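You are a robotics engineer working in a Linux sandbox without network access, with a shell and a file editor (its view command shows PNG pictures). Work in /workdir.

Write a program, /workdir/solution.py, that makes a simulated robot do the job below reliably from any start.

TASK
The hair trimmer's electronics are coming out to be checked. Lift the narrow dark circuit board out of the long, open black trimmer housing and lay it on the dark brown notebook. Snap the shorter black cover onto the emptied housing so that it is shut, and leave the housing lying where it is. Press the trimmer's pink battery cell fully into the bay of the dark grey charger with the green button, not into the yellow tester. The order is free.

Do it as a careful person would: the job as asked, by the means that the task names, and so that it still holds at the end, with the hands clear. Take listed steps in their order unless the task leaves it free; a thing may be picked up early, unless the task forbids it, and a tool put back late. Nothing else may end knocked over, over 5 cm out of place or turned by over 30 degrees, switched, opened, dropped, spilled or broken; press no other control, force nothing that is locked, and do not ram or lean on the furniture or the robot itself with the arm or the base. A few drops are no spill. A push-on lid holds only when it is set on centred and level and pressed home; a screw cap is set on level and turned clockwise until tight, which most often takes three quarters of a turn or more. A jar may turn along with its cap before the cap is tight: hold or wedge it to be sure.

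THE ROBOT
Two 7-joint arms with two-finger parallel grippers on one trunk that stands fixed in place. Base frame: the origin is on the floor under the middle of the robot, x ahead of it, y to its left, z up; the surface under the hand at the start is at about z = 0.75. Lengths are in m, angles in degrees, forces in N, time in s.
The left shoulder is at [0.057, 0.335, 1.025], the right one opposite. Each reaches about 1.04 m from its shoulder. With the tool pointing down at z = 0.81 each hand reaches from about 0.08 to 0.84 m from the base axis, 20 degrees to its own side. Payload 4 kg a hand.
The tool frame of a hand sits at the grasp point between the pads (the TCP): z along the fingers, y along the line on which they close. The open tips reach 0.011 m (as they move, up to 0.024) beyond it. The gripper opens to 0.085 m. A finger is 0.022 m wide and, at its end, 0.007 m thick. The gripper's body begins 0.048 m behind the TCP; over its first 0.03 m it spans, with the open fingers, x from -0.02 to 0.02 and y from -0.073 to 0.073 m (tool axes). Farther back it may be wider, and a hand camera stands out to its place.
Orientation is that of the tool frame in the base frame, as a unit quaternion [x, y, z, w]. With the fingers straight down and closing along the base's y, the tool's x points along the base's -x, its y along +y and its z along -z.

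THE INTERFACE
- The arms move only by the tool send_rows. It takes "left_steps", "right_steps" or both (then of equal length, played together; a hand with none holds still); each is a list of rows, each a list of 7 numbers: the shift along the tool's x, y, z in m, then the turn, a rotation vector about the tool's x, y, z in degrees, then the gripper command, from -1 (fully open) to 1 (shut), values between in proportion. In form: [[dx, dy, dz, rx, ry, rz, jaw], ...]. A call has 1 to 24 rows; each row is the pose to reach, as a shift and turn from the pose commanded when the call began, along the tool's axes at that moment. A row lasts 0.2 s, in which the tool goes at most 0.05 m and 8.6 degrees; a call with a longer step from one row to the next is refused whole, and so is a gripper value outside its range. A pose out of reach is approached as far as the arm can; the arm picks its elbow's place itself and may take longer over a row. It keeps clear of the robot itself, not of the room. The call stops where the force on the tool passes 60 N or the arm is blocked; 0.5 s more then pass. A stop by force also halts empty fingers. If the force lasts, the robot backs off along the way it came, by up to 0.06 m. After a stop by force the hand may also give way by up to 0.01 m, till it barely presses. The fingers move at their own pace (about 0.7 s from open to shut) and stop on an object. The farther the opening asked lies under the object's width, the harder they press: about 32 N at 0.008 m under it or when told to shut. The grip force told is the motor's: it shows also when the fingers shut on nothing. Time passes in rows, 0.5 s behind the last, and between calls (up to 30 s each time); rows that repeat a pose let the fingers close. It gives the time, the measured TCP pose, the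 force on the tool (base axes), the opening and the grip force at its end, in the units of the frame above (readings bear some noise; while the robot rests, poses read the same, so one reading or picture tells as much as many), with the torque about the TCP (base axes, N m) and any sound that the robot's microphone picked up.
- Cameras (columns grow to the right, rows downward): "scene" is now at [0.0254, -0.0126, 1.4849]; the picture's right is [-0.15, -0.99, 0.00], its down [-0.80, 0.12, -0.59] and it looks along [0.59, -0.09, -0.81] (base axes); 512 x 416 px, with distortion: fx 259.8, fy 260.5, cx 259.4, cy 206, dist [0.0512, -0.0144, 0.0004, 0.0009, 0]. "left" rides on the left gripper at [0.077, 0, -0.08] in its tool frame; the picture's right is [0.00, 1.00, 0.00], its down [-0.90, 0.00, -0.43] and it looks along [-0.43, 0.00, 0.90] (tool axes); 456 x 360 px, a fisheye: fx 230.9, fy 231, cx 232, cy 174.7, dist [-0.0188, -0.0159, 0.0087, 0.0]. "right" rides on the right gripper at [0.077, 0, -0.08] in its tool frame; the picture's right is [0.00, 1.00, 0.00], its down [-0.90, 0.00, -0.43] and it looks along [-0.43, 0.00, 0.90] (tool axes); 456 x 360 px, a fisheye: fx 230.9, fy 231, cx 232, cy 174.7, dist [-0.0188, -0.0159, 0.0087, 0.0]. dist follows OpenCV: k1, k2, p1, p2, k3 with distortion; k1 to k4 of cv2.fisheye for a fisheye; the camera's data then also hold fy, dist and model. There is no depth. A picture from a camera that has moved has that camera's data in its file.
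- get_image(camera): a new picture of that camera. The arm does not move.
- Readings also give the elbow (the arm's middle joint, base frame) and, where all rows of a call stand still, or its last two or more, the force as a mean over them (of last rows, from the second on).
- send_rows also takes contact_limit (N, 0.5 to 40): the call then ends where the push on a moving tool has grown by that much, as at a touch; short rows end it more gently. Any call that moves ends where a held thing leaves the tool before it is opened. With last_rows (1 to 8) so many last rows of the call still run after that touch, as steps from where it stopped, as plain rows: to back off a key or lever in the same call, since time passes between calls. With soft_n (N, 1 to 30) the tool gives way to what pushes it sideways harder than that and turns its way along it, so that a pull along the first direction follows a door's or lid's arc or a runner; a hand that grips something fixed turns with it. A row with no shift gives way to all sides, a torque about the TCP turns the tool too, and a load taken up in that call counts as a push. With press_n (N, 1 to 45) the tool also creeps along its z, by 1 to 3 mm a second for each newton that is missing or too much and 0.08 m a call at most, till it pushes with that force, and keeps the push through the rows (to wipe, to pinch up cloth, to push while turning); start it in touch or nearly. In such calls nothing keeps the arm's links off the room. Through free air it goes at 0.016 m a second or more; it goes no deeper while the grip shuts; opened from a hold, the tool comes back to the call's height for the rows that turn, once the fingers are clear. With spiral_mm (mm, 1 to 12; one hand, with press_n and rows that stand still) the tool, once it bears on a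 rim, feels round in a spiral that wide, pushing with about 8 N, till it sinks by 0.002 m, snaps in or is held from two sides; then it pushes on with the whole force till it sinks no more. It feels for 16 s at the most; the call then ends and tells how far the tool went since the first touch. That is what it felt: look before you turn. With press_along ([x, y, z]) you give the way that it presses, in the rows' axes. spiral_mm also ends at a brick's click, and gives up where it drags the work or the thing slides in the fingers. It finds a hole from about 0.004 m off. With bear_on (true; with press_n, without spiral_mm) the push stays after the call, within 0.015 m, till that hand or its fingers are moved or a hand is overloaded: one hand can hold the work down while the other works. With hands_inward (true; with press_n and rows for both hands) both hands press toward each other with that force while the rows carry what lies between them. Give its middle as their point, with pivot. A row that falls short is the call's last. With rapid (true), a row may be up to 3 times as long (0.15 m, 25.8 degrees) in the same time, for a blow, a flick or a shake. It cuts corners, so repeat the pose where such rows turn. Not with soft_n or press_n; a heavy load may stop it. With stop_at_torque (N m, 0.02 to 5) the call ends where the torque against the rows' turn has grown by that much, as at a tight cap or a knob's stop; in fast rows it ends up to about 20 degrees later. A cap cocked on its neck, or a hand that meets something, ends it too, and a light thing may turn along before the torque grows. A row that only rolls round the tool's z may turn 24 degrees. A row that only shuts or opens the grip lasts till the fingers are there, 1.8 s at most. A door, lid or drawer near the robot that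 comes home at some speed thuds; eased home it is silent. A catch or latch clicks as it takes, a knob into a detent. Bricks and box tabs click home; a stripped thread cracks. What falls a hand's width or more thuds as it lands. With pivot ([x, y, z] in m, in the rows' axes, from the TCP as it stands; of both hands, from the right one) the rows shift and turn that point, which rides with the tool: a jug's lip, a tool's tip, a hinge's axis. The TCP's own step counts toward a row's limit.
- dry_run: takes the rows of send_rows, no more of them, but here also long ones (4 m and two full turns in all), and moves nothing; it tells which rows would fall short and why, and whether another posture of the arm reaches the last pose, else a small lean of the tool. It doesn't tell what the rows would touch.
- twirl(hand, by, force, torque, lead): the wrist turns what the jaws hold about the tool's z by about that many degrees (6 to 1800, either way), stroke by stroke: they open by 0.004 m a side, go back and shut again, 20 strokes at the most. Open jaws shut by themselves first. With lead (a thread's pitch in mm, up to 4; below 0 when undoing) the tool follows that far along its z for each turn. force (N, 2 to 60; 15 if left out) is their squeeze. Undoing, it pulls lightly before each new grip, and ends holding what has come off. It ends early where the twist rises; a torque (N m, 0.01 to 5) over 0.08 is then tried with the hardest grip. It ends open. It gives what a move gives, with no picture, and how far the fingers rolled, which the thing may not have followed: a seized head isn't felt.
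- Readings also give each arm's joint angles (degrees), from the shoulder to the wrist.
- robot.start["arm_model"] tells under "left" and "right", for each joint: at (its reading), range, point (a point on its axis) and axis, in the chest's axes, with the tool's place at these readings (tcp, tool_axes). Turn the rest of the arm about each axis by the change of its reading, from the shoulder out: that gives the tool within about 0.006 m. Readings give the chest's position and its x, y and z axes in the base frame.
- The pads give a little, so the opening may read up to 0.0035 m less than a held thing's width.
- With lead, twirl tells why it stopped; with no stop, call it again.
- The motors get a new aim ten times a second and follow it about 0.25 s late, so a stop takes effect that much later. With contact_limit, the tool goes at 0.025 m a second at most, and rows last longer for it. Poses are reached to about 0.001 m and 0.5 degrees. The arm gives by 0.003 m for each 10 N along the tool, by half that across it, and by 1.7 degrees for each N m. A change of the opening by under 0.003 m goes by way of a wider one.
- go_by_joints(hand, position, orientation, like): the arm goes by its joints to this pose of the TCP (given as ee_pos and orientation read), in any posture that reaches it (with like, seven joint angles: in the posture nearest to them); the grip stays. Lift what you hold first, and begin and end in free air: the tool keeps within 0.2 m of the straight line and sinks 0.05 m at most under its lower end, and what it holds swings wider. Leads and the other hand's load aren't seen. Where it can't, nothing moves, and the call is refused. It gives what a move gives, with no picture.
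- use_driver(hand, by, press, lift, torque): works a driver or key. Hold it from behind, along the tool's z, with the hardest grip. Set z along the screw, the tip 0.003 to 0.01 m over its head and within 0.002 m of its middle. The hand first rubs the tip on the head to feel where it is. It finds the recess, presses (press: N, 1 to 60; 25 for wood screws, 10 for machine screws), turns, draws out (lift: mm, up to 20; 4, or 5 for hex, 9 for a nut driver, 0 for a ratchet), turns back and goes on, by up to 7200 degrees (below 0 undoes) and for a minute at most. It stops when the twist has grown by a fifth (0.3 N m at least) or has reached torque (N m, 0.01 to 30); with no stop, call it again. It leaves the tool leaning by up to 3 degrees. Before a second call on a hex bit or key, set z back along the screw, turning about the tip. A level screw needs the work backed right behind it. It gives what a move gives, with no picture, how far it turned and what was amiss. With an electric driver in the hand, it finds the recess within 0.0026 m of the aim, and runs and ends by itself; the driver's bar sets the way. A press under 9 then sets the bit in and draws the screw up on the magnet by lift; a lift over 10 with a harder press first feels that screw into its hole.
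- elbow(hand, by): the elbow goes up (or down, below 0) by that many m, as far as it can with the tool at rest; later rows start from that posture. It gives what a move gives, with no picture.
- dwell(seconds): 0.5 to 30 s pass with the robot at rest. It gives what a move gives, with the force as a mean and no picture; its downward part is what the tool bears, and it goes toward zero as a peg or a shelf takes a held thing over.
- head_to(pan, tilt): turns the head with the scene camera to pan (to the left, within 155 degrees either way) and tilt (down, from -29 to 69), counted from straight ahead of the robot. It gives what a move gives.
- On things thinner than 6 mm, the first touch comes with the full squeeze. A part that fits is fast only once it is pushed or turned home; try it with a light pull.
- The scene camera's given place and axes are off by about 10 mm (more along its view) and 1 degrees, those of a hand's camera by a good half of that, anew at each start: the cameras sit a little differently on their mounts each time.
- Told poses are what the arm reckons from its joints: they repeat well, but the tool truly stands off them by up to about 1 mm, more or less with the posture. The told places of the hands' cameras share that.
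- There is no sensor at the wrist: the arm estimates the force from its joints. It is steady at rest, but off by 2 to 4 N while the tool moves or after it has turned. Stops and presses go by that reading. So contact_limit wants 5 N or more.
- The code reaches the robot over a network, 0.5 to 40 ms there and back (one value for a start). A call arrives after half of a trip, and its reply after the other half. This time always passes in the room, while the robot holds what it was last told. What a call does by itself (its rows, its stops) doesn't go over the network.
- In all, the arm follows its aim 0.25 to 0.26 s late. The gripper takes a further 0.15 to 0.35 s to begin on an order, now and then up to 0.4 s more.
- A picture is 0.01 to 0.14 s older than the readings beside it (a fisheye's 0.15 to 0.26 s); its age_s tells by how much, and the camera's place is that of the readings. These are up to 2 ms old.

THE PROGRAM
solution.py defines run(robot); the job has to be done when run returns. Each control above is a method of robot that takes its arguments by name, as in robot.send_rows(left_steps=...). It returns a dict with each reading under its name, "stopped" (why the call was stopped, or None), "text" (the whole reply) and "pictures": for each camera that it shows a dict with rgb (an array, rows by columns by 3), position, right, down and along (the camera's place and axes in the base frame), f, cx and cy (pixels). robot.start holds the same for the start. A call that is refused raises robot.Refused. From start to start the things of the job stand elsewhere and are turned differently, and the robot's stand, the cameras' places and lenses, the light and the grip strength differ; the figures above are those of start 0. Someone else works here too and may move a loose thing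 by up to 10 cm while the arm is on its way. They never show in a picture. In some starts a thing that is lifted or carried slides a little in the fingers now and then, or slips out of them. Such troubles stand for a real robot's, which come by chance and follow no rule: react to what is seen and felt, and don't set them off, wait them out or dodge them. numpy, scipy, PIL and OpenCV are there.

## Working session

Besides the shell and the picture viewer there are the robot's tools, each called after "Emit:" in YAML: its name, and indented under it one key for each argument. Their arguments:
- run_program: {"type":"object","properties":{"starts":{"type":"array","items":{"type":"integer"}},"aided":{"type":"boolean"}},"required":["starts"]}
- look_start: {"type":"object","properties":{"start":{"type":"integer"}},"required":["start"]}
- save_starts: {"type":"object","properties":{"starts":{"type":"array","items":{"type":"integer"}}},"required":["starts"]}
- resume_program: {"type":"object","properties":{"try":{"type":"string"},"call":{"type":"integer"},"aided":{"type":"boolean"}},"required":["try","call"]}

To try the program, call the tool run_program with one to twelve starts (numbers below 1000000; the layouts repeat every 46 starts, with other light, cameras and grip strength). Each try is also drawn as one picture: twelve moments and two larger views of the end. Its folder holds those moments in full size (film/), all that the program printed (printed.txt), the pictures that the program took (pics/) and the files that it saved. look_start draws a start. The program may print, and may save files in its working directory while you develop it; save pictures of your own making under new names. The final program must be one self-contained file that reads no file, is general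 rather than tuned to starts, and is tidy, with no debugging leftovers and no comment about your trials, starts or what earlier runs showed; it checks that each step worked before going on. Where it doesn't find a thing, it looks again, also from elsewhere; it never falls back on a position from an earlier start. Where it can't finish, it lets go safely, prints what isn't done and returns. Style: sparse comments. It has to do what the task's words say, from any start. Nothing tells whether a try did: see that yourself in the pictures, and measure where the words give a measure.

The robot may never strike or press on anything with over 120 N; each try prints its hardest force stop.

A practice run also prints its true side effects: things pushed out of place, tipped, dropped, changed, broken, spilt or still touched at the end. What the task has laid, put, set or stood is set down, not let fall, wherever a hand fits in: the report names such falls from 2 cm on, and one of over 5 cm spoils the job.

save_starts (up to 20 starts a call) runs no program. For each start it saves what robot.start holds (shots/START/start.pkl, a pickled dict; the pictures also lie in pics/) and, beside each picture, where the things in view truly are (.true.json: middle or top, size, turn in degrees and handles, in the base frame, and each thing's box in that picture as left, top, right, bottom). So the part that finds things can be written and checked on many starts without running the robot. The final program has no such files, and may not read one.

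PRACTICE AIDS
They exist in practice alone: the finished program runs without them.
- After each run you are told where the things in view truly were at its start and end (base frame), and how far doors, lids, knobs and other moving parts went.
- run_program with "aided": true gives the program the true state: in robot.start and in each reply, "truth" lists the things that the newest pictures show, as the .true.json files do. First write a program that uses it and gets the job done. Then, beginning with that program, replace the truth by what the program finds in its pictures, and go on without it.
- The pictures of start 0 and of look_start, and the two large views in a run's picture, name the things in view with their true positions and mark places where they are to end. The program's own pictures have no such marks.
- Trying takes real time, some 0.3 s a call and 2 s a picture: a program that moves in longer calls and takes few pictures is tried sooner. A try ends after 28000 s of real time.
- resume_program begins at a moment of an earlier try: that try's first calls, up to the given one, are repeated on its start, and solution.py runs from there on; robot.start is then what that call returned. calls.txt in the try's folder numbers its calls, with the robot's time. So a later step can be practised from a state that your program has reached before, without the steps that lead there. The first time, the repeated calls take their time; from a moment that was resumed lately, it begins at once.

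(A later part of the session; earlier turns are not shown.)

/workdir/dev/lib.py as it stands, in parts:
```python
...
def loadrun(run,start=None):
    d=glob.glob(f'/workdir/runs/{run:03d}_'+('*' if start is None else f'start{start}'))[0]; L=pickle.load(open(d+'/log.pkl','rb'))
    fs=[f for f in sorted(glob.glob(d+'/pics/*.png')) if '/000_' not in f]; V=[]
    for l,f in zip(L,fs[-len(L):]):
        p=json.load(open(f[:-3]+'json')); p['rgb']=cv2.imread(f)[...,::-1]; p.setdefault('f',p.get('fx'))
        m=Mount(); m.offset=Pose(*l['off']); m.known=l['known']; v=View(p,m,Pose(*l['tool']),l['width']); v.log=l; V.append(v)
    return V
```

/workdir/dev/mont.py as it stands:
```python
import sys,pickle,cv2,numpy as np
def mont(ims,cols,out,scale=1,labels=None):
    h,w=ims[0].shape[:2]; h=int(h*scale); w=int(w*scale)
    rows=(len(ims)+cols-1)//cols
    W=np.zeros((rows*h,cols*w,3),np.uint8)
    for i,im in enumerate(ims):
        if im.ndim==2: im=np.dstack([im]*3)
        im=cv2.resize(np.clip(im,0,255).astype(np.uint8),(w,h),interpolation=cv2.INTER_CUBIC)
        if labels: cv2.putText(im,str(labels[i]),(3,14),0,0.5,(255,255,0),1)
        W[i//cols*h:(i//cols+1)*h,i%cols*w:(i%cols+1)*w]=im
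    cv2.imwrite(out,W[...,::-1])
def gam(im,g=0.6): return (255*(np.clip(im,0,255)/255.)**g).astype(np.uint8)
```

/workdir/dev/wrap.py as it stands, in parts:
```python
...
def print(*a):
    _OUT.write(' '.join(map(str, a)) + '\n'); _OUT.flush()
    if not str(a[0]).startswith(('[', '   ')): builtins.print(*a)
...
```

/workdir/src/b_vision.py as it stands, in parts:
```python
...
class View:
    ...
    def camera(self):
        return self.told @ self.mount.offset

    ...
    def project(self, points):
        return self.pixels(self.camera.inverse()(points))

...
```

```bash
cd /workdir/dev && cat > r9.py <<'E'
from lib import *
ims=[];lab=[]
for s in (5,11,39):
    seen=set()
    for f in glob.glob(f'/workdir/shots/{s}/pics/*.true.json')+glob.glob(f'/workdir/shots/{s+46}/pics/*.true.json'):
        J=json.load(open(f)); J=J if isinstance(J,list) else J.get('things',J)
        for t in J:
            k=(t['name'],f.split('/')[3])
            if ('charger' in t['name'] or t['name']=='battery cell') and k not in seen: seen.add(k); print(k[1],{a:b for a,b in t.items() if a!='box'})
    V=loadrun(29,s); c={5:None}
    print(len(V))
for r in (30,31,32,34): print(glob.glob(f'/workdir/runs/{r:03d}_*'))
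E
python r9.py | cut -c1-220
```

```text
5 {'name': 'battery cell', 'centre': [0.497, 0.11, 0.757], 'size': [0.044, 0.014, 0.014], 'yaw': 18.0, 'tilt': 0, 'foot_top_z': [0.75, 0.764]}
5 {'name': 'cell charger bay', 'top': [0.793, 0.433, 0.767], 'size': [0.046, 0.016], 'yaw': 39.0}
51 {'name': 'battery cell', 'centre': [0.497, 0.11, 0.757], 'size': [0.044, 0.014, 0.014], 'yaw': 18.0, 'tilt': 0, 'foot_top_z': [0.75, 0.764]}
51 {'name': 'cell charger bay', 'top': [0.793, 0.433, 0.767], 'size': [0.046, 0.016], 'yaw': 39.0}
64
11 {'name': 'battery cell', 'centre': [0.258, 0.137, 0.757], 'size': [0.044, 0.014, 0.014], 'yaw': -170.0, 'tilt': 0, 'foot_top_z': [0.75, 0.764]}
11 {'name': 'cell charger bay', 'top': [0.658, 0.26, 0.764], 'size': [0.046, 0.016], 'yaw': -7.0}
11 {'name': 'cell charger cord', 'centre': [0.562, 0.348, 0.772], 'corners': [[0.573, 0.418, 0.762], [0.551, 0.307, 0.785], [0.608, 0.287, 0.773], [0.573, 0.418, 0.762]], 'top_z': 0.789}
11 {'name': 'cell charger plug', 'centre': [0.575, 0.427, 0.806], 'size': [0.036, 0.04, 0.043], 'yaw': 0.0, 'tilt': 90, 'foot_top_z': [0.786, 0.826]}
11 {'name': 'cell charger', 'centre': [0.66, 0.278, 0.765], 'size': [0.104, 0.076, 0.037], 'yaw': -7.0, 'tilt': 165, 'foot_top_z': [0.736, 0.794]}
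57 {'name': 'battery cell', 'centre': [0.258, 0.137, 0.757], 'size': [0.044, 0.014, 0.014], 'yaw': -170.0, 'tilt': 0, 'foot_top_z': [0.75, 0.764]}
57 {'name': 'cell charger bay', 'top': [0.658, 0.26, 0.764], 'size': [0.046, 0.016], 'yaw': -7.0}
63
39 {'name': 'battery cell', 'centre': [0.463, 0.42, 0.757], 'size': [0.044, 0.014, 0.014], 'yaw': 78.0, 'tilt': 0, 'foot_top_z': [0.75, 0.764]}
39 {'name': 'cell charger bay', 'top': [0.701, 0.457, 0.794], 'size': [0.046, 0.016], 'yaw': 49.0}
39 {'name': 'cell charger plug', 'centre': [0.575, 0.527, 0.806], 'size': [0.036, 0.04, 0.043], 'yaw': 0.0, 'tilt': 90, 'foot_top_z': [0.786, 0.826]}
39 {'name': 'cell charger cord', 'centre': [0.586, 0.457, 0.785], 'corners': [[0.56, 0.446, 0.795], [0.6, 0.419, 0.804], [0.65, 0.431, 0.787], [0.574, 0.517, 0.762]], 'top_z': 0.813}
85 {'name': 'battery cell', 'centre': [0.463, 0.42, 0.757], 'size': [0.044, 0.014, 0.014], 'yaw': 78.0, 'tilt': 0, 'foot_top_z': [0.75, 0.764]}
85 {'name': 'cell charger bay', 'top': [0.701, 0.457, 0.794], 'size': [0.046, 0.016], 'yaw': 49.0}
85 {'name': 'cell charger plug', 'centre': [0.575, 0.527, 0.806], 'size': [0.036, 0.04, 0.043], 'yaw': 0.0, 'tilt': 90, 'foot_top_z': [0.786, 0.826]}
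85 {'name': 'cell charger cord', 'centre': [0.586, 0.457, 0.785], 'corners': [[0.56, 0.446, 0.795], [0.6, 0.419, 0.804], [0.65, 0.432, 0.787], [0.574, 0.517, 0.762]], 'top_z': 0.813}
76
['/workdir/runs/030_start11']
['/workdir/runs/031_start39']
['/workdir/runs/032_start39']
['/workdir/runs/034_start138']
```

```bash
cd /workdir && head -c 1800 dev/x4.py; for r in 030 031 032; do cut -c1-200 runs/${r}_*/printed.txt | head -12; done
```

```text
def _run(robot):
    job = Job(robot); h = job.right
    h.mount.offset = Pose(np.array([3.0, -4.1, 0.4]) * MM, turn(np.radians([-1.1, -0.2, 0.2]))); h.mount.known = True
    job.housing.pose = Pose([0.37, -0.049, 0.75], about(Z, 90))
    job.board.pose = Pose([0.418, -0.22, 0.752]); job.notebook.pose = Pose([0.407, -0.339, 0.75], about(Z, 12))
    print(job.attempt(job.lay_board, 3))
    job.attempt(job.right.park)
in True (655.5 238.4 786.3) y-7.0 t52.0
w 0.0283 [1.6 0.8 4.3]
w 0.0269 [ 0.  -0.7 -1.6]
w 0.0269 [ 1.3  0.4 -1.2]
w 0.0269 [ 1.7 -0.2  1.9] (664.4 314.7 826.2) y-7.0 t50.0
False (664.7 314.2 823.1) y-6.8 t50.2
Traceback (most recent call last):
  File "solution.py", line 1043, in run
    try: _run(robot)
         ~~~~^^^^^^^
  File "solution.py", line 1053, in _run
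    h.travel(tool(0, 110)); h.go(tool(15, 80)); h.view()
                            ~~~~^^^^^^^^^^^^^^
  File "solution.py", line 543, in go
in True (704.3 455.0 822.7) y49.2 t11.8
w 0.03 [ 2.2 -1.1  2.8]
w 0.0271 [ 2.  -0.8 -0.8]
w 0.0271 [ 4.3 -7.3  9.1] (681.8 474.4 844.7) y48.4 t38.5
False (681.7 474.2 843.4) y48.5 t37.6
```

```bash
cd /workdir/dev && cat > r10.py <<'E'
from lib import *
ims=[];lab=[]
for s,c in ((5,(0.79,0.45,0.77)),(11,(0.66,0.278,0.765)),(39,(0.69,0.466,0.78))):
    V=loadrun(29,s); c=np.array(c)
    def sc(v):
        px=v.project(c[None])[0]; ok=30<px[0]<426 and 30<px[1]<300 and v.clear[int(px[1]),int(px[0])]>0
        return np.linalg.norm(v.camera.p-c) if ok else 9
    o=sorted(range(len(V)),key=lambda i:sc(V[i])); v=V[o[0]]; ims.append(gam(v.rgb,0.7)); lab.append(f'{s} v{o[0]}')
for r,s,I in((30,11,(1,4,-1)),(32,39,(1,4,-1))):
    V=loadrun(r,s)
    for i in I: ims.append(gam(V[i].rgb,0.7)); lab.append(f'{s} exp v{i}')
mont(ims,3,'a.png',1,lab)
E
python r10.py
```

```text
(no output)
```

View /workdir/dev/a.png

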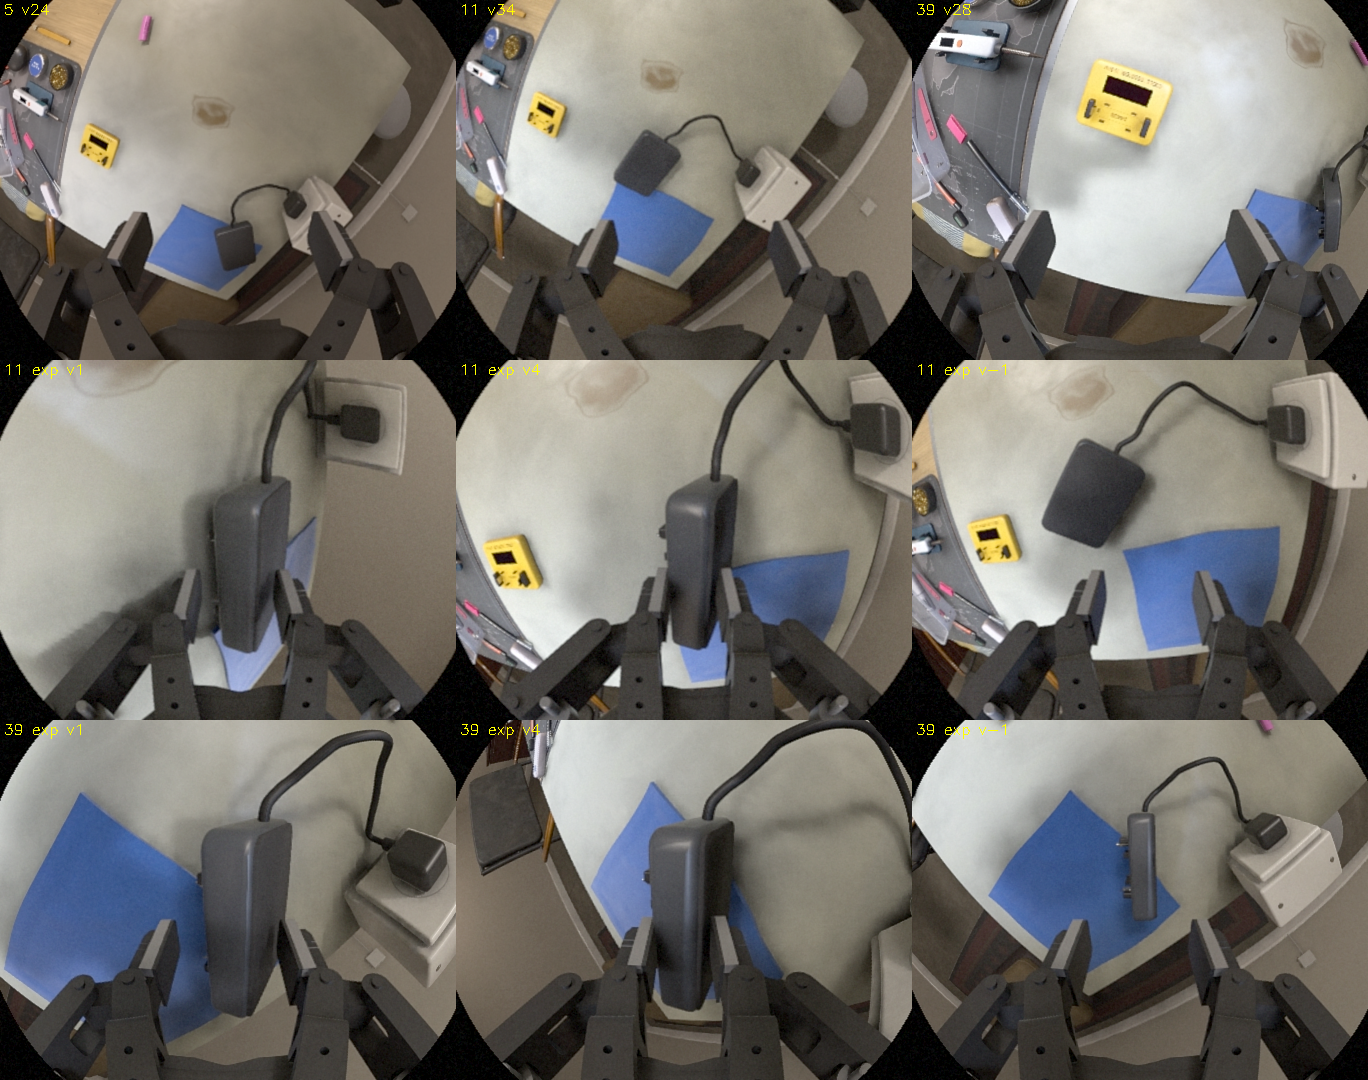

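```bash
cd /workdir && ls && cat mk.sh && wc -l src/*.py && cat src/f_job.py
```

```text
__pycache__
a.png
dev
keep
mk.sh
pics
runs
shots
solution.py
src
start0
#!/bin/bash
cd /workdir; if [ "$1" = final ]; then cat src/*.py > solution.py; else cat src/*.py dev/wrap.py $1 > solution.py; fi; python -m py_compile solution.py && wc -l solution.py
   93 src/a_geom.py
  163 src/b_vision.py
  110 src/c_fit.py
  140 src/d_things.py
  198 src/e_hand.py
  368 src/f_job.py
 1072 total
# ---------------------------------------------------------------- the job

BOARD_BED = local(24.5, 0, 2)
COVER_SEAT = local(22, 0, 13.3)
BAY = local(0, 16.8, 7)


def holds(tips, width, turns, aside=0.0):
    """Poses of the tool in a thing's frame, with the finger tips at this height (mm)."""
    return [local(0, aside, tips + tip_reach(width) / MM, yaw) @ FINGERS_DOWN for yaw in turns]


def misfit(thing, seat):
    """How far (mm) a thing's corners are off a seat, across and in height."""
    error = ((seat.inverse() @ thing.pose)(thing.corners) - thing.corners) / MM
    return np.abs(error[:, :2]).max(), np.abs(error[:, 2]).max()


class Job:
    def __init__(self, robot):
        self.robot, self.left, self.right = robot, Hand(robot, "left"), Hand(robot, "right")
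        self.housing = Thing("housing", HOUSING_OUTLINE, dark, local(), box=(66, 18, 0, 14), slack=(3, 0.1, 0.1),
                             sight=(0.18, 0.025))
        self.notebook = Thing("notebook", NOTEBOOK_OUTLINE, brown, local(), box=(53, 74, 0, 11), slack=(3, 0.1, 0.1),
                              sight=(0.22, 0.04), grain=3.0)
        self.charger = Thing("charger", CHARGER_OUTLINE, dark, local(z=25), box=(52, 38, -24, 13), slack=(4, 4, 4),
                             sight=(0.18, 0.035))
        self.board = Thing("board", BOARD_OUTLINE, dark, local(z=2), box=(44, 13, 0, 16), slack=(6, 0.1, 3),
                           sight=(0.16, 0.015), grain=1.0, carry=19, play=(4, 1, 2, 0.5, 5, 1))
        self.tipped = Thing("tipped board", BOARD_BACK, plain, local(z=9, roll=45), box=(36, 12, -2, 0),
                            slack=(6, 15, 3), sight=(0.15, 0.06), grain=1.5, carry=25)
        self.cover = Cover("cover", COVER_OUTLINE + COVER_REST, dark, local(z=4.5, pitch=5), box=(45, 16.5, -3, 12),
                           slack=(6, 0.1, 3), sight=(0.16, 0.04), carry=22, play=(6, 0.5, 2, 0.1, 3, 1),
                           held_outline=COVER_OUTLINE)
        self.cell = Thing("cell", cell_outline, pink, local(z=7), box=(22, 7, -7, 7), slack=(4, 0.1, 0.5),
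                          sight=(0.14, 0.095), grain=1.8, carry=42, play=(6, 0.3, 0.7, 0.1, 0.7, 0.2))
        self.lying, self.surveys, self.choices = self.board, [], itertools.cycle(range(4))

    # ------------------------------------------------------------ looking

    def sightings(self, hand, thing, view):
        def weight(pose):
            if thing is self.tipped:
                return 0.92 * (25 < pose.tilt < 80 and unit(pose.inverse()(view.camera.p))[2] > 0.35)
            return 1.18 if thing is self.board else 1.0

        found = [(likeness * weight(pose), pose) for likeness, pose in thing.sightings(view) if hand.reaches(pose.p)]
        return sorted(found, key=lambda pair: -pair[0]) or [(0.0, view.tool)]

    def confirm(self, hand, thing, guess, least=0.75):
        """Looks closely at where a thing is thought to be."""
        if guess is None or not hand.reaches(guess.p):
            return False
        point, roll = guess.p, 125
        for _ in range(3):
            spot = np.array([*point[:2], TABLE + thing.rest.p[2]])
            try:
                view = hand.look(spot, hand.yaw_for(spot, roll), thing.sight[0] + 0.03, 0.04)
            except OutOfReach:
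                break
            likeness, pose = self.sightings(hand, thing, view)[0]
            centred = np.linalg.norm((pose.p - point)[:2]) < 0.03
            if likeness > least and centred:
                thing.pose, thing.views = pose, [view]
                return True
            if likeness < 0.55 or pose.gap(guess)[0] > 0.15:
                break
            point, roll = pose.p, roll - 65 * centred
        return False

    def wide_views(self, hand, near):
        spots = [(x, y * hand.side) for x, y in ((0.38, 0.16), (0.55, 0.3), (0.38, -0.06), (0.33, 0.38), (0.54, 0.08))]
        if near is None:
            yield from self.surveys[::-1]
        elif hand.reaches(near.p):
            spots.insert(0, near.p[:2])
        for spot in spots:
            point = np.array([*spot, TABLE])
            try:
                self.surveys.append(hand.look(point, hand.yaw_for(point, 125), 0.37, 0.06))
            except OutOfReach:
                continue
            yield self.surveys[-1]

    def search(self, hand, thing, near):
        """Looks over the bench from high up, and closely at what may be the thing."""
        sightings, refuted = [], []

        def check(least):
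            for likeness, pose in sorted(sightings, key=lambda pair: -pair[0]):
                if likeness > least and len(refuted) < 4 and all(pose.gap(other)[0] > 0.03 for other in refuted):
                    if self.confirm(hand, thing, pose):
                        return True
                    refuted.append(pose)
            return False

        for view in self.wide_views(hand, near):
            sightings += self.sightings(hand, thing, view)
            if check(0.85):
                return True
        sightings = [(likeness, pose) for likeness, pose in sightings if not near or pose.gap(near)[0] < 0.2]
        return check(0.65) or self.confirm(hand, thing, near, 0.58)

    def find(self, hand, *looks):
        """Finds a thing; of several ways it may look, the first is the one it was last seen in."""
        near = looks[0].pose
        for seek in (self.confirm, self.search):
            for thing in sorted(looks, key=lambda look: look is self.tipped):
                if seek(hand, thing, near):
                    return thing
        raise Trouble(f"the {looks[0].name} is not to be seen")

    def examine(self, hand, thing, yaw):
        """Measures a thing from two opposite sides, ending at this yaw."""
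        thing.settle([hand.look(thing.pose.p, yaw + back, *thing.sight) for back in (180, 0)], (12, 8, 5, 3, 2))

    def calibrate(self, hand):
        """Finds how the hand's camera sits, from views all round the housing."""
        housing = self.housing
        self.find(hand, housing)
        fits = []
        for roll, height, before, pitch in ((125, 0.165, 0.03, 0), (55, 0.175, -0.01, 22), (-35, 0.165, 0.03, 0),
                                            (-35, 0.25, -0.04, 22), (-100, 0.17, 0.0, 12), (20, 0.16, 0.04, -5)):
            point = np.array([*housing.pose.p[:2], TABLE])
            view = hand.look(point, hand.yaw_for(point, roll), height, before, pitch)
            near = [pose for _, pose in housing.sightings(view) if abs(wrap(pose.yaw - housing.pose.yaw)) < 10]
            fits.append(max((housing.fit([view], pose) for pose in near[:1] + [housing.pose]), key=lambda f: f.match))
        views = [fit.views[0] for fit in fits]
        joint = Fit(views, housing.outline, Pose(point, housing.pose.R), [15, 15, 3, 0.1, 0.1, 12], reaches=())
        joint.traces = [fit.traces[0] for fit in fits]
        joint.solve((30, 15, 8, 4, 2, 1, 0.5), calibrate=True)
        joint.refine((4, 2, 2), calibrate=True)
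        if np.sort(joint.matches)[1] < 0.55 or np.abs(joint.shifts).max() > 0.0015:
            hand.mount.offset = Pose([0, 0, 0])
            raise Trouble("the housing does not look the same from all sides")
        hand.mount.known = True
        housing.pose, housing.views = joint.pose, views

    # ------------------------------------------------------------ handling

    def prepare(self, hand):
        (self.right if hand is self.left else self.left).park()
        hand.unwind()
        if not hand.mount.known:
            self.calibrate(hand)
        return hand

    def pick(self, hand, thing, hold, widths, opening):
        hand.opening, thing.astray = opening, True
        hand.travel(thing.pose @ hold @ local(z=-32))
        if not thing.still_there(hand.view()):
            raise Trouble(f"the {thing.name} has been moved")
        goal = thing.pose @ hold
        hand.go(goal @ local(z=-18), 0.01, contact_limit=10)
        if not hand.move(goal, 0.004, contact_limit=8) and hand.pose.gap(goal)[0] > 0.0025:
            hand.withdraw()
            raise Trouble(f"the fingers met something at the {thing.name}")
        hand.set_opening(0.0, touching=True)
        if not widths[0] < hand.width / MM < widths[1]:
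            hand.set_opening(opening, touching=True)
            hand.withdraw()
            raise Trouble(f"the fingers missed the {thing.name}")
        hand.load, hand.grip, hand.held_width, hand.source = thing, hand.pose.inverse() @ thing.pose, hand.width, goal
        hand.grip.p[1], thing.astray = hold.inverse().p[1], False
        hand.go(goal.shifted(0.017 * Z), 0.005)

    def bring(self, hand, target, seat, gaps, within):
        """Brings the held thing over its seat on the target; tells the tool's pose with the thing seated."""
        def goal():
            return target.pose @ seat @ hand.grip.inverse()

        stage = 0
        for _ in range(9):
            hand.travel(goal().shifted(gaps[stage] * target.pose.R[:, 2]))
            if not target.still_there(hand.view(), within):
                self.find(hand, target)
                self.examine(hand, target, goal().yaw)
                stage = 0
                continue
            shift, angle = hand.pose.gap(goal().shifted(gaps[stage] * target.pose.R[:, 2]))
            if stage == len(gaps) - 1 and shift < within and angle < 1000 * within:
                return goal()
            stage = min(stage + 1, len(gaps) - 1)
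        raise Trouble(f"the {hand.load.name} cannot be lined up with the {target.name}")

    def easiest(self, hand, options, *places):
        return min(options, key=lambda hold: max(abs(hand.roll(place @ hold)) for place in places))

    def push_home(self, hand, top, yaw, force):
        """Presses with the shut fingers on a point of a thing."""
        goal = top @ local(z=tip_reach(0) / MM, yaw=yaw) @ FINGERS_DOWN
        hand.opening = 0.0
        hand.travel(goal @ local(z=-20))
        hand.set_opening(0.0)
        hand.press(goal, force, start=8, early=8)
        hand.withdraw()

    # ------------------------------------------------------------ the cell

    def plus_end(self):
        """1 or -1: the end of the cell that shows a nub and a ring, where the other is plain."""
        unevenness = {}
        for view in self.cell.views:
            end = np.sign(self.cell.pose.inverse()(view.camera.p)[0])
            face = view.patch(self.cell.pose @ local(end * 21.4, pitch=90), np.linspace(-1.5, 2.5, 9),
                              np.linspace(-3, 3, 13))[0]
            unevenness[end] = details(face[..., 1] / view.brightness, 1.2, 3).std()
        return max(unevenness, key=unevenness.get)

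    def cell_misfit(self):
        return min(misfit(self.cell, self.charger.pose @ BAY @ local(yaw=yaw)) for yaw in (0, 180))

    def clutter(self, hold, opening):
        """How much of the bench under the open fingers is taken up by something dark."""
        goal, out = self.cell.pose @ hold, opening / 2 / MM + np.arange(16)
        ground = Pose([*goal.p[:2], TABLE], about(Z, goal.yaw))
        greys = [view.patch(ground, np.arange(-12, 13), np.r_[out, -out])[0].mean(axis=2) / view.brightness
                 for view in self.cell.views]
        return np.mean(np.max(greys, axis=0) < 0.45)

    def free_cell(self, hand):
        """Takes a hemmed-in cell wherever there is room for the fingers, and lays it on the open bench."""
        cell = self.cell
        options = [(holds(-3.8, 0.044, (-90, 90), aside), (40, 47), 0.053) for aside in (0, 6, -6)]
        options += [([local(x) @ hold for hold in holds(-3.8, 0.014, (0, 180))], (11, 17), 0.021)
                    for x in (12, -12, 22, -22)]
        options.sort(key=lambda option: self.clutter(option[0][0], option[2]))
        turns, widths, opening = options[next(self.choices)]
        self.pick(hand, cell, self.easiest(hand, turns, cell.pose), widths, opening)
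        hand.source = Pose([*(self.charger.pose.p - 0.14 * X)[:2], hand.source.p[2]], hand.source.R)
        hand.put_back()

    def insert_cell(self, hand):
        cell, charger = self.cell, self.charger
        if cell.astray and cell.pose.p[2] < TABLE + 0.02 and self.clutter(FINGERS_DOWN, 0.023) > 0.06:
            self.free_cell(hand)
            self.find(hand, cell)
            self.examine(hand, cell, cell.pose.yaw)
        if self.plus_end() < 0:
            cell.pose = cell.pose @ local(yaw=180)
        hold = self.easiest(hand, holds(-3.8, 0.014, (0, 180)), cell.pose, charger.pose @ BAY)
        self.pick(hand, cell, hold, (11, 17), 0.023)
        for _ in range(3):
            goal = self.bring(hand, charger, BAY, [0.024, 0.016], 0.0015)
            if hand.press(goal, 17, start=12, early=99) < 4.5:
                break
            hand.withdraw(20)
        else:
            raise Trouble("the cell does not go into the bay")
        hand.release(0.022)
        charger.settle([hand.view()])

    def charge_cell(self):
        hand, cell, charger = self.prepare(self.left), self.cell, self.charger
        self.find(hand, charger)
        self.examine(hand, charger, hand.yaw_for(charger.pose.p, 110))
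        self.find(hand, cell)
        self.examine(hand, cell, cell.pose.yaw)
        if self.cell_misfit()[0] > 4:
            self.insert_cell(hand)
        yaw = 180 * (abs(wrap(hand.pose.yaw - charger.pose.yaw)) > 90)
        self.push_home(hand, charger.pose @ BAY @ local(z=7), yaw, 18)
        self.examine(hand, charger, charger.pose.yaw + yaw)
        cell.pose, cell.views = charger.pose @ BAY, []
        cell.settle(charger.views)
        across, height = self.cell_misfit()
        if across > 3 or height > 2.8:
            raise Trouble("the cell is not down in the bay")

    # ------------------------------------------------------------ the board

    def board_is_on_notebook(self, hand):
        self.find(hand, self.notebook)
        self.lying = self.find(hand, self.lying, self.tipped if self.lying is self.board else self.board)
        ends = (self.notebook.pose.inverse() @ self.lying.pose)(self.board.corners * [0.75, 1, 0]) / MM
        return self.lying is self.board and np.all(np.abs(ends[:, :2]) < self.notebook.box[:2])

    def take_flat_board(self, hand):
        """Takes the board by its two battery plates; tells how it is to be set down."""
        board = self.board
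        options = holds(9.2, 0.0482, (-90, 90), 1.0)
        hold = options[0] if abs(hand.roll(board.pose @ options[0])) < 150 else options[1]
        self.examine(hand, board, (board.pose @ hold).yaw)
        self.pick(hand, board, hold, (45, 51), 0.056)
        return local(yaw=hand.yaw_for(self.notebook.pose.p, 125) - hold.yaw)

    def take_tipped_board(self, hand):
        """Pinches the raised edge; set down leaning the other way, the board then sinks onto its back."""
        board = self.tipped
        self.examine(hand, board, board.pose.yaw)
        twist = max(0, 57 - board.pose.tilt)
        pinch = local(y=3, roll=twist - 90)
        hold = self.easiest(hand, [pinch @ hold for hold in holds(0, 0.0, (0, 180))], board.pose)
        self.pick(hand, board, hold, (-3, 9), 0.02)
        hand.grip = (local(roll=-twist) @ hold).inverse()
        return local(z=10.5, yaw=hand.bearing(self.notebook.pose.p) + 155, roll=122)

    def lay_board(self):
        hand, notebook = self.prepare(self.right), self.notebook
        self.board.pose = self.board.pose or self.housing.pose @ BOARD_BED
        if self.board_is_on_notebook(hand):
            return
        lie = self.take_flat_board(hand) if self.lying is self.board else self.take_tipped_board(hand)
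        hand.lay_down(self.bring(hand, notebook, local(z=11, yaw=-notebook.pose.yaw) @ lie, [0.009], 0.012))
        if not self.board_is_on_notebook(hand):
            raise Trouble("the board does not lie flat on the notebook")

    def housing_is_empty(self):
        return self.lying.pose is not None and self.lying.pose.gap(self.housing.pose @ BOARD_BED)[0] > 0.05

    # ------------------------------------------------------------ the cover

    def cover_sits(self, hand, yaw):
        self.examine(hand, self.cover, yaw)
        across, height = misfit(self.cover, self.housing.pose @ COVER_SEAT)
        return across < 8 and height < 5 if "snap" in hand.heard else across < 3.5 and height < 3.5

    def shut_housing(self):
        hand, cover, housing = self.prepare(self.left), self.cover, self.housing
        if cover.pose is None:
            self.find(hand, housing)
            self.examine(hand, housing, hand.yaw_for(housing.pose.p, 100))
        self.find(hand, cover)
        hold = self.easiest(hand, holds(1.3, 0.0324, (0, 180)), cover.pose, housing.pose)
        if self.cover_sits(hand, (cover.pose @ hold).yaw) and "snap" in hand.heard:
            return
        self.pick(hand, cover, hold, (29.5, 35.5), 0.043)
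        hand.heard = ""
        for _ in range(3):
            goal = self.bring(hand, housing, COVER_SEAT, [0.012], 0.0015)
            if hand.press(goal, 24) < 1.5 or "snap" in hand.heard:
                break
            hand.withdraw(12)
        else:
            raise Trouble("the cover does not go down on the housing")
        hand.release(0.043)
        sits = self.cover_sits(hand, goal.yaw)
        if sits and "snap" not in hand.heard:
            self.push_home(hand, cover.pose @ local(z=12), hold.yaw, 26)
            sits = self.cover_sits(hand, goal.yaw)
        if not (sits and "snap" in hand.heard):
            raise Trouble("the cover has not snapped on")

    # ------------------------------------------------------------ trying again

    def attempt(self, step, tries=6):
        for _ in range(tries):
            try:
                self.left.put_back()
                self.right.put_back()
                step()
                return True
            except (Trouble, self.robot.Refused) as trouble:
                print(f"Setback: {trouble}.")
        return False


def run(robot):
    job, undone = Job(robot), []
    if not job.attempt(job.charge_cell):
        undone.append("the cell is not in the charger")
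    if not job.attempt(job.lay_board):
        undone.append("the board is not on the notebook")
    if not (job.housing_is_empty() and job.attempt(job.shut_housing)):
        undone.append("the cover is not on the housing")
    job.attempt(job.left.park, 3)
    job.attempt(job.right.park, 3)
    print(f"Not done: {'; '.join(undone)}." if undone else "All three steps are done.")
```

```bash
cd /workdir && cat src/e_hand.py src/d_things.py
```

```text
# ---------------------------------------------------------------- the arms

class Hand:
    OPEN = 0.085
    CLEAR = TABLE + 0.125
    CAMERA = np.array([0.077, 0, -0.08])
    POSTURE = [0, 10, 0, 100, 0, 70, 130]

    def __init__(self, robot, name):
        self.robot, self.name = robot, name
        self.side = 1 if name == "left" else -1
        self.shoulder = np.array([0.057, 0.335 * self.side])
        self.mount, self.opening, self.heard = Mount(), self.OPEN, ""
        self.load = self.grip = self.held_width = self.source = None
        self.read(robot.start)
        self.aim = self.pose

    def read(self, reply):
        name = self.name
        self.pose = Pose(reply[name + "_ee_pos"], Rotation.from_quat(reply[name + "_orientation"]).as_matrix())
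        self.force, self.width = np.array(reply[name + "_force"]), reply[name + "_grip_width"]
        self.joints, self.stopped = np.array(reply[name + "_joint angles"]), reply.get("stopped")
        self.heard += "".join(row for row in reply["text"].splitlines() if "heard" in row)

    def bearing(self, point):
        return np.degrees(np.arctan2(point[1] - self.shoulder[1], point[0] - self.shoulder[0]))

    def roll(self, pose):
        """About where the wrist's last joint stands at this pose; it ends at 175 degrees either way."""
        return wrap(160 - self.side * (pose.yaw - self.bearing(pose.p)))

    def yaw_for(self, point, roll):
        return self.bearing(point) + self.side * (160 - roll)

    def reaches(self, point):
        return np.linalg.norm(point[:2] - self.shoulder) < 0.72 and point[0] > 0.08

    def send(self, path, touching=False, **options):
        steps = [self.aim.inverse() @ pose for pose in path]
        jaw = float(np.clip(1 - 2 * self.opening / self.OPEN, -1, 1))
        rows = [[*step.p.tolist(), *np.degrees(turn_of(step.R)).tolist(), jaw] for step in steps]
        self.read(self.robot.send_rows(**{self.name + "_steps": rows}, **options))
        self.aim = path[-1]
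        shift, angle = self.aim.gap(self.pose)
        if self.stopped or not touching:
            # In free air the readings tell where the arm really aims.
            share = 1.0 if self.stopped or shift > 0.002 or angle > 1 else 0.35
            error = self.aim.inverse() @ self.pose
            self.aim = self.aim @ Pose(share * error.p, turn(share * turn_of(error.R)))
        if self.load and (self.width < self.held_width - 0.0032 or "left the tool" in (self.stopped or "")):
            thing, self.load = self.load, None
            held, thing.astray = self.pose @ self.grip, True
            thing.pose = Pose([*held.p[:2], TABLE], about(Z, held.yaw)) @ thing.rest
            raise Trouble(f"the {thing.name} slipped out of the fingers")

    def move(self, goal, step=0.035, touching=False, **options):
        """Goes in a straight line, turning the way round that the wrist allows."""
        start = self.aim
        swing = wrap(self.bearing(goal.p) - self.bearing(start.p))
        spin = wrap(goal.yaw - start.yaw)
        if abs(spin) > 25:
            wanted = swing - self.side * (self.roll(goal) - self.joints[6])
            spin += 360 * round((wanted - spin) / 360)
        lean = turn_of((about(Z, spin) @ start.R).T @ goal.R)
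        count = int(max(start.gap(goal)[0] / step, (abs(spin) + np.degrees(np.linalg.norm(lean))) / 7)) + 1
        path = [Pose(start.p + t * (goal.p - start.p), about(Z, t * spin) @ start.R @ turn(t * lean))
                for t in np.arange(1, count + 1) / count] + [goal]
        for first in range(0, count, 20):
            last = first + 20 >= count
            self.send(path[first:] if last else path[first:first + 20], touching or not last, **options)
            if self.stopped:
                return False
        return True

    def go(self, goal, step=0.035, **options):
        for _ in range(3):
            if not self.move(goal, step, **options) and "force" in self.stopped:
                self.move(self.pose @ local(z=-12))
                raise Blocked(f"the {self.name} hand met something")
            shift, angle = self.pose.gap(goal)
            if shift < 0.002 and angle < 1.2:
                return
        raise OutOfReach(f"the {self.name} hand does not get there")

    def travel(self, goal):
        """Up, across and down; what is held stays low."""
        here, level, step = self.aim, self.CLEAR, 0.035
        if self.load:
            hanging = -(Pose([0, 0, 0], goal.R) @ self.grip)(self.load.corners)[:, 2].min()
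            level, step = TABLE + self.load.carry * MM + hanging, 0.02
        distance = np.linalg.norm((goal.p - here.p)[:2])
        if distance > 0.1:
            level = max(level, here.p[2], goal.p[2])
        if distance > 0.015 or here.gap(goal)[1] > 10:
            if here.p[2] < level - 0.002:
                self.move(Pose([*here.p[:2], level], here.R), step)
            if goal.p[2] < level - 0.002:
                self.go(Pose([*goal.p[:2], level], goal.R), step)
        if self.load or goal.p[2] > min(self.CLEAR, self.aim.p[2]) - 0.005:
            self.go(goal, step)
        else:
            self.go(goal, step, contact_limit=10)

    def set_opening(self, opening, touching=False):
        self.opening = opening
        self.send([self.aim] * 3, touching)

    def press(self, goal, force, start=5, early=3):
        """Pushes along the fingers in short steps; tells how far (mm) the tool stays short of the goal."""
        free = self.force
        self.move(goal @ local(z=-start), 0.004, touching=True)
        for depth in np.arange(1.5 - start, 0.55 * force + 12, 1.5):
            self.move(goal @ local(z=depth), touching=True)
            push, short = (free - self.force) @ goal.R[:, 2], -goal.inverse()(self.pose.p)[2] / MM
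            if push > (8 if short > early else 18 if "snap" in self.heard else force) or short < -8:
                break
        self.move(self.aim @ local(z=min(0, 1 - depth - short)), 0.004, touching=True)
        return short

    def withdraw(self, by=30):
        self.go(self.pose @ local(z=-by), 0.01)

    def release(self, opening):
        thing, self.load = self.load, None
        thing.pose, thing.views = self.pose @ self.grip, []
        self.set_opening(opening, touching=True)
        self.withdraw()

    def lay_down(self, goal):
        """Lowers what is held until it touches, and lets go."""
        for limit in (6, 8):
            if not self.move(goal.shifted(-0.025 * Z), 0.003, contact_limit=limit):
                if self.pose.p[2] - goal.p[2] < 0.006:
                    break
        self.release(self.held_width + 0.012)

    def put_back(self):
        """Lays what is held where it was taken from or, failing that, right below."""
        if not self.load:
            return
        place = self.source
        try:
            self.travel(place.shifted(0.017 * Z))
        except OutOfReach:
            place = Pose([*self.aim.p[:2], place.p[2]], self.aim.R)
        self.lay_down(place)

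    def look(self, point, yaw, height, before=0.0, pitch=0.0):
        """A view with the camera at a height above a point, and so far before it."""
        yaw = self.yaw_for(point, np.clip(self.roll(Pose(point, about(Z, yaw))), -150, 150))
        R = about(Z, yaw) @ FINGERS_DOWN.R @ about(Y, pitch)
        if not self.load and self.pose.p[2] > TABLE + 0.06:
            self.opening = self.OPEN
        with contextlib.suppress(Blocked):
            self.travel(Pose(point + height * Z - before * about(Z, yaw)[:, 0] - R @ self.CAMERA, R))
        if not self.load and self.width < self.OPEN - 0.003:
            self.set_opening(self.OPEN)
        return self.view()

    def view(self):
        self.send([self.aim], touching=True)
        view = View(self.robot.get_image(camera=self.name)["pictures"][self.name], self.mount, self.pose, self.width)
        if self.load:
            if self.load.play:
                self.measure_grip(view)
            view.hide((self.pose @ self.grip)(self.load.corners))
        return view

    def measure_grip(self, view):
        """Follows a thing that has slid or turned between the pads."""
        def fit(slide, reaches):
            guess = self.pose @ local(x=slide) @ self.grip
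            return Fit([view], self.load.held_outline, guess, self.load.play, self.pose.R, reaches)

        best = fit(0, (3, 2, 2))
        if best.match < 0.8:
            others = [fit(slide, (6, 4, 3, 2)) for slide in range(-20, 21, 4)]
            best = max([best, *others], key=lambda other: other.match + 0.05 * (other is best))
        if best.match > 0.5:
            self.grip = self.pose.inverse() @ best.pose

    def park(self):
        point = np.array([0.36, 0.38 * self.side, TABLE + 0.3])
        self.travel(Pose(point, about(Z, self.yaw_for(point, 125)) @ FINGERS_DOWN.R))

    def unwind(self):
        """Leaves a mirrored posture, in which a joint would run out on the way across the bench."""
        if np.abs(self.joints - self.POSTURE)[:6].max() < 110:
            return
        self.park()
        try:
            self.read(self.robot.go_by_joints(hand=self.name, position=self.pose.p.tolist(), like=self.POSTURE,
                                              orientation=Rotation.from_matrix(self.pose.R).as_quat().tolist()))
        except self.robot.Refused:
            return
        self.aim = self.pose


class Thing:
    """What a thing looks like and where it was last seen.

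    rest: its pose on the table; box: half length, half width, bottom and top (mm); slack: how much higher (mm),
    more rolled and more pitched (degrees) it may lie; sight: how far above and before it the camera goes (m);
    grain: mm a pixel in the search; carry: how high (mm) above the table it is carried; play: how far it may shift
    and turn in the fingers, in the tool's axes.
    """

    def __init__(self, name, outline, colour, rest, box, slack, sight, grain=2.0, carry=0, play=None,
                 held_outline=None):
        self.name, self.outline, self.held_outline = name, outline, held_outline or outline
        self.rest, self.box, self.slack, self.sight = rest, box, slack, sight
        self.colour, self.grain, self.carry, self.play = colour, grain, carry, play
        self.corners = np.array([(a * box[0], b * box[1], z) for a in (1, -1) for b in (1, -1) for z in box[2:]]) * MM
        self.pose, self.views, self.astray = None, [], False

    def fit(self, views, guess, reaches=(8, 5, 3, 2), slack=None):
        slack = slack or self.slack
        if not views[0].mount.known:
            slack, reaches = (15, *slack[1:]), reaches and (11, *reaches)
        return Fit(views, self.outline, guess, [15, 15, *slack, 12], about(Z, guess.yaw), reaches)

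    def raised_fits(self, views, guess, eye, heights, reaches=(8, 5, 3, 2)):
        """One view leaves open whether a thing lies on another: tries poses higher up on the line of sight."""
        ray = eye - guess.p
        return [self.fit(views, guess.shifted(ray * height * MM / ray[2]), reaches, (6, 12, 12)) for height in heights]

    def settle(self, views, reaches=(8, 5, 3, 2)):
        """Takes the pose that agrees with all these views."""
        fit = self.fit(views, self.pose, reaches)
        if self.carry and fit.matches.min() < (0.9 if self.astray else 0.7) and len(self.views) == 1 < len(views):
            raised = self.raised_fits(views, self.pose, self.views[0].camera.p, range(-12, 37, 6), reaches)
            fit = max([fit, *raised], key=lambda other: other.match + 0.08 * (other is fit))
        if fit.matches.min() < 0.45:
            raise Trouble(f"the {self.name} does not look the same from all sides")
        self.pose, self.views = fit.pose, views

    def still_there(self, view, within=0.002):
        """Whether the thing is about where it was; a small shift that shows plainly is followed."""
        fit = self.fit([view], self.pose, slack=(0.5, 0.15, 0.15))
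        shift, angle = fit.pose.gap(self.pose)
        moved = max(shift, angle * MM)
        if fit.match < 0.5 or moved > (max(within, 0.006) if fit.match > 0.8 else within):
            return False
        if moved < min(within, 0.002):
            self.settle(self.views[-5:] + [view], (3, 2))
        else:
            self.pose, self.views = fit.pose, [view]
        return True

    def candidates(self, view, edges=None, count=4):
        """Poses at which the slopes of a view from above agree best with the outline."""
        edges = edges or self.outline
        edges = edges(Z) if callable(edges) else [edge for edge in edges if edge.shown != "lower"]
        height = TABLE + self.rest.p[2] + 0.75 * np.mean([edge.points[:, 2].mean() for edge in edges])
        eye, axis = view.camera.p, unit(view.camera.R[:, 2] - Z)
        plane, steps = Pose(eye + axis * (height - eye[2]) / axis[2]), np.arange(-170, 171) * self.grain
        rgb, clear = view.patch(plane, steps, steps)
        clear, layers, slopes = cv2.erode(clear.astype(np.float32), np.ones((3, 3))), layers_of(rgb), {}
        for name in {edge.layer for edge in edges}:
            slope = np.array(np.gradient(cv2.GaussianBlur(layers[name], (0, 0), 1.5))[::-1])
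            slopes[name] = slope * clear / (np.hypot(*slope) + 4)
        half = int(np.linalg.norm(self.corners, axis=1).max() / MM / self.grain) + 3
        yaws, scores = range(0, 360, 9), []
        for yaw in yaws:
            kernels = {name: np.zeros((2, 2 * half + 1, 2 * half + 1), np.float32) for name in slopes}
            R = about(Z, yaw) @ self.rest.R
            for edge in edges:
                column, row, _ = np.round(edge.points @ R.T / MM / self.grain).astype(int).T + half
                for kernel, inward in zip(kernels[edge.layer], -R @ edge.outward.T):
                    np.add.at(kernel, (row, column), inward / np.sqrt(len(row)))
            scores.append(sum(cv2.filter2D(slope, -1, kernel, borderType=cv2.BORDER_CONSTANT)
                              for name in slopes for slope, kernel in zip(slopes[name], kernels[name])))
        best, which, poses = np.max(scores, axis=0), np.argmax(scores, axis=0), []
        for _ in range(count):
            row, column = np.unravel_index(best.argmax(), best.shape)
            cv2.circle(best, (int(column), int(row)), half // 2, -1, -1)
            spot = Pose([*plane(np.array([steps[column], steps[row], 0]) * MM)[:2], TABLE])
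            poses += [spot @ local(yaw=yaws[which[row, column]] + flip) @ self.rest for flip in (0, 180)]
        return poses

    def likeness(self, fit):
        """The fit's match, lowered where the colours are wrong or the thing is not in plain sight on the bench."""
        view, grid = fit.views[0], np.linspace(-1, 1, 11)
        middle, (length, width) = fit.pose @ local(z=np.mean(self.box[2:])), self.box[:2]
        seen = view.patch(middle, grid * length, grid * width)[1]
        inside = view.patch(middle, 0.7 * grid * length, 0.6 * grid * width)[0].reshape(-1, 3) / view.brightness
        around, in_sight = view.patch(middle, grid * (length + 70), grid * (width + 70))
        lowest = -0.012 if view.mount.known else -0.035
        if seen.mean() < 0.7 or not lowest < fit.pose.p[2] - TABLE - self.rest.p[2] < 0.045:
            return 0.0
        bare = np.percentile(np.append(around[in_sight].mean(axis=1), 0), 75) / view.brightness
        return fit.match * np.clip(self.colour(inside), 0, 1) * np.clip(bare / 0.7, 0, 1)

    def sightings(self, view):
        """Likeness and pose of what may be this thing in a view, the best first."""
        found = []
        for guess in filter(None, self.candidates(view) + [self.pose]):
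            fit = self.fit([view], guess)
            found.append((self.likeness(fit), fit.pose))
            for fit in self.raised_fits([view], guess, view.camera.p, (4, 14, 24) if self.astray else ()):
                found.append((0.95 * self.likeness(fit), Pose(fit.pose.p, about(Z, fit.pose.yaw) @ self.rest.R)))
        return sorted(found, key=lambda pair: -pair[0])


class Cover(Thing):
    """Black on the black housing, the cover is told by its button and its lettering."""

    def candidates(self, view):
        return super().candidates(view, COVER_OUTLINE + COVER_MARKS) + super().candidates(view, count=2)

    def likeness(self, fit):
        view, xs, ys = fit.views[0], np.arange(-38, 24), np.arange(-7, 9)
        x, y = np.meshgrid(xs, ys)
        marks = (np.hypot(x + 28.65, y - 1.43) < 4.83) | ((abs(x + 10) < 14) & (abs(y - 0.5) < 2.5))
        seen = view.patch(fit.pose @ local(z=12), xs, ys)[0].mean(axis=2) / view.brightness
        a, b = details(marks, 1, 6).ravel(), details(seen, 1, 6).ravel()
        return super().likeness(fit) * max(0, unit(a - a.mean()) @ unit(b - b.mean())) / 0.75


def dark(colours):
    return (0.9 - np.percentile(colours.mean(axis=1), 20)) / 0.3


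def plain(colours):
    grey = colours.mean(axis=1)
    return min((0.5 - np.median(grey)) / 0.15, (0.07 - grey.std()) / 0.03)


def brown(colours):
    red, green, _ = np.median(colours, axis=0)
    return min(dark(colours), (red / (green + 0.01) - 0.9) / 0.2)


def pink(colours):
    red, green, blue = np.median(colours, axis=0)
    return min((red / (green + 0.01) - 1) / 0.3, (blue - green) / (abs(red - green) + 0.01) / 0.42)
```

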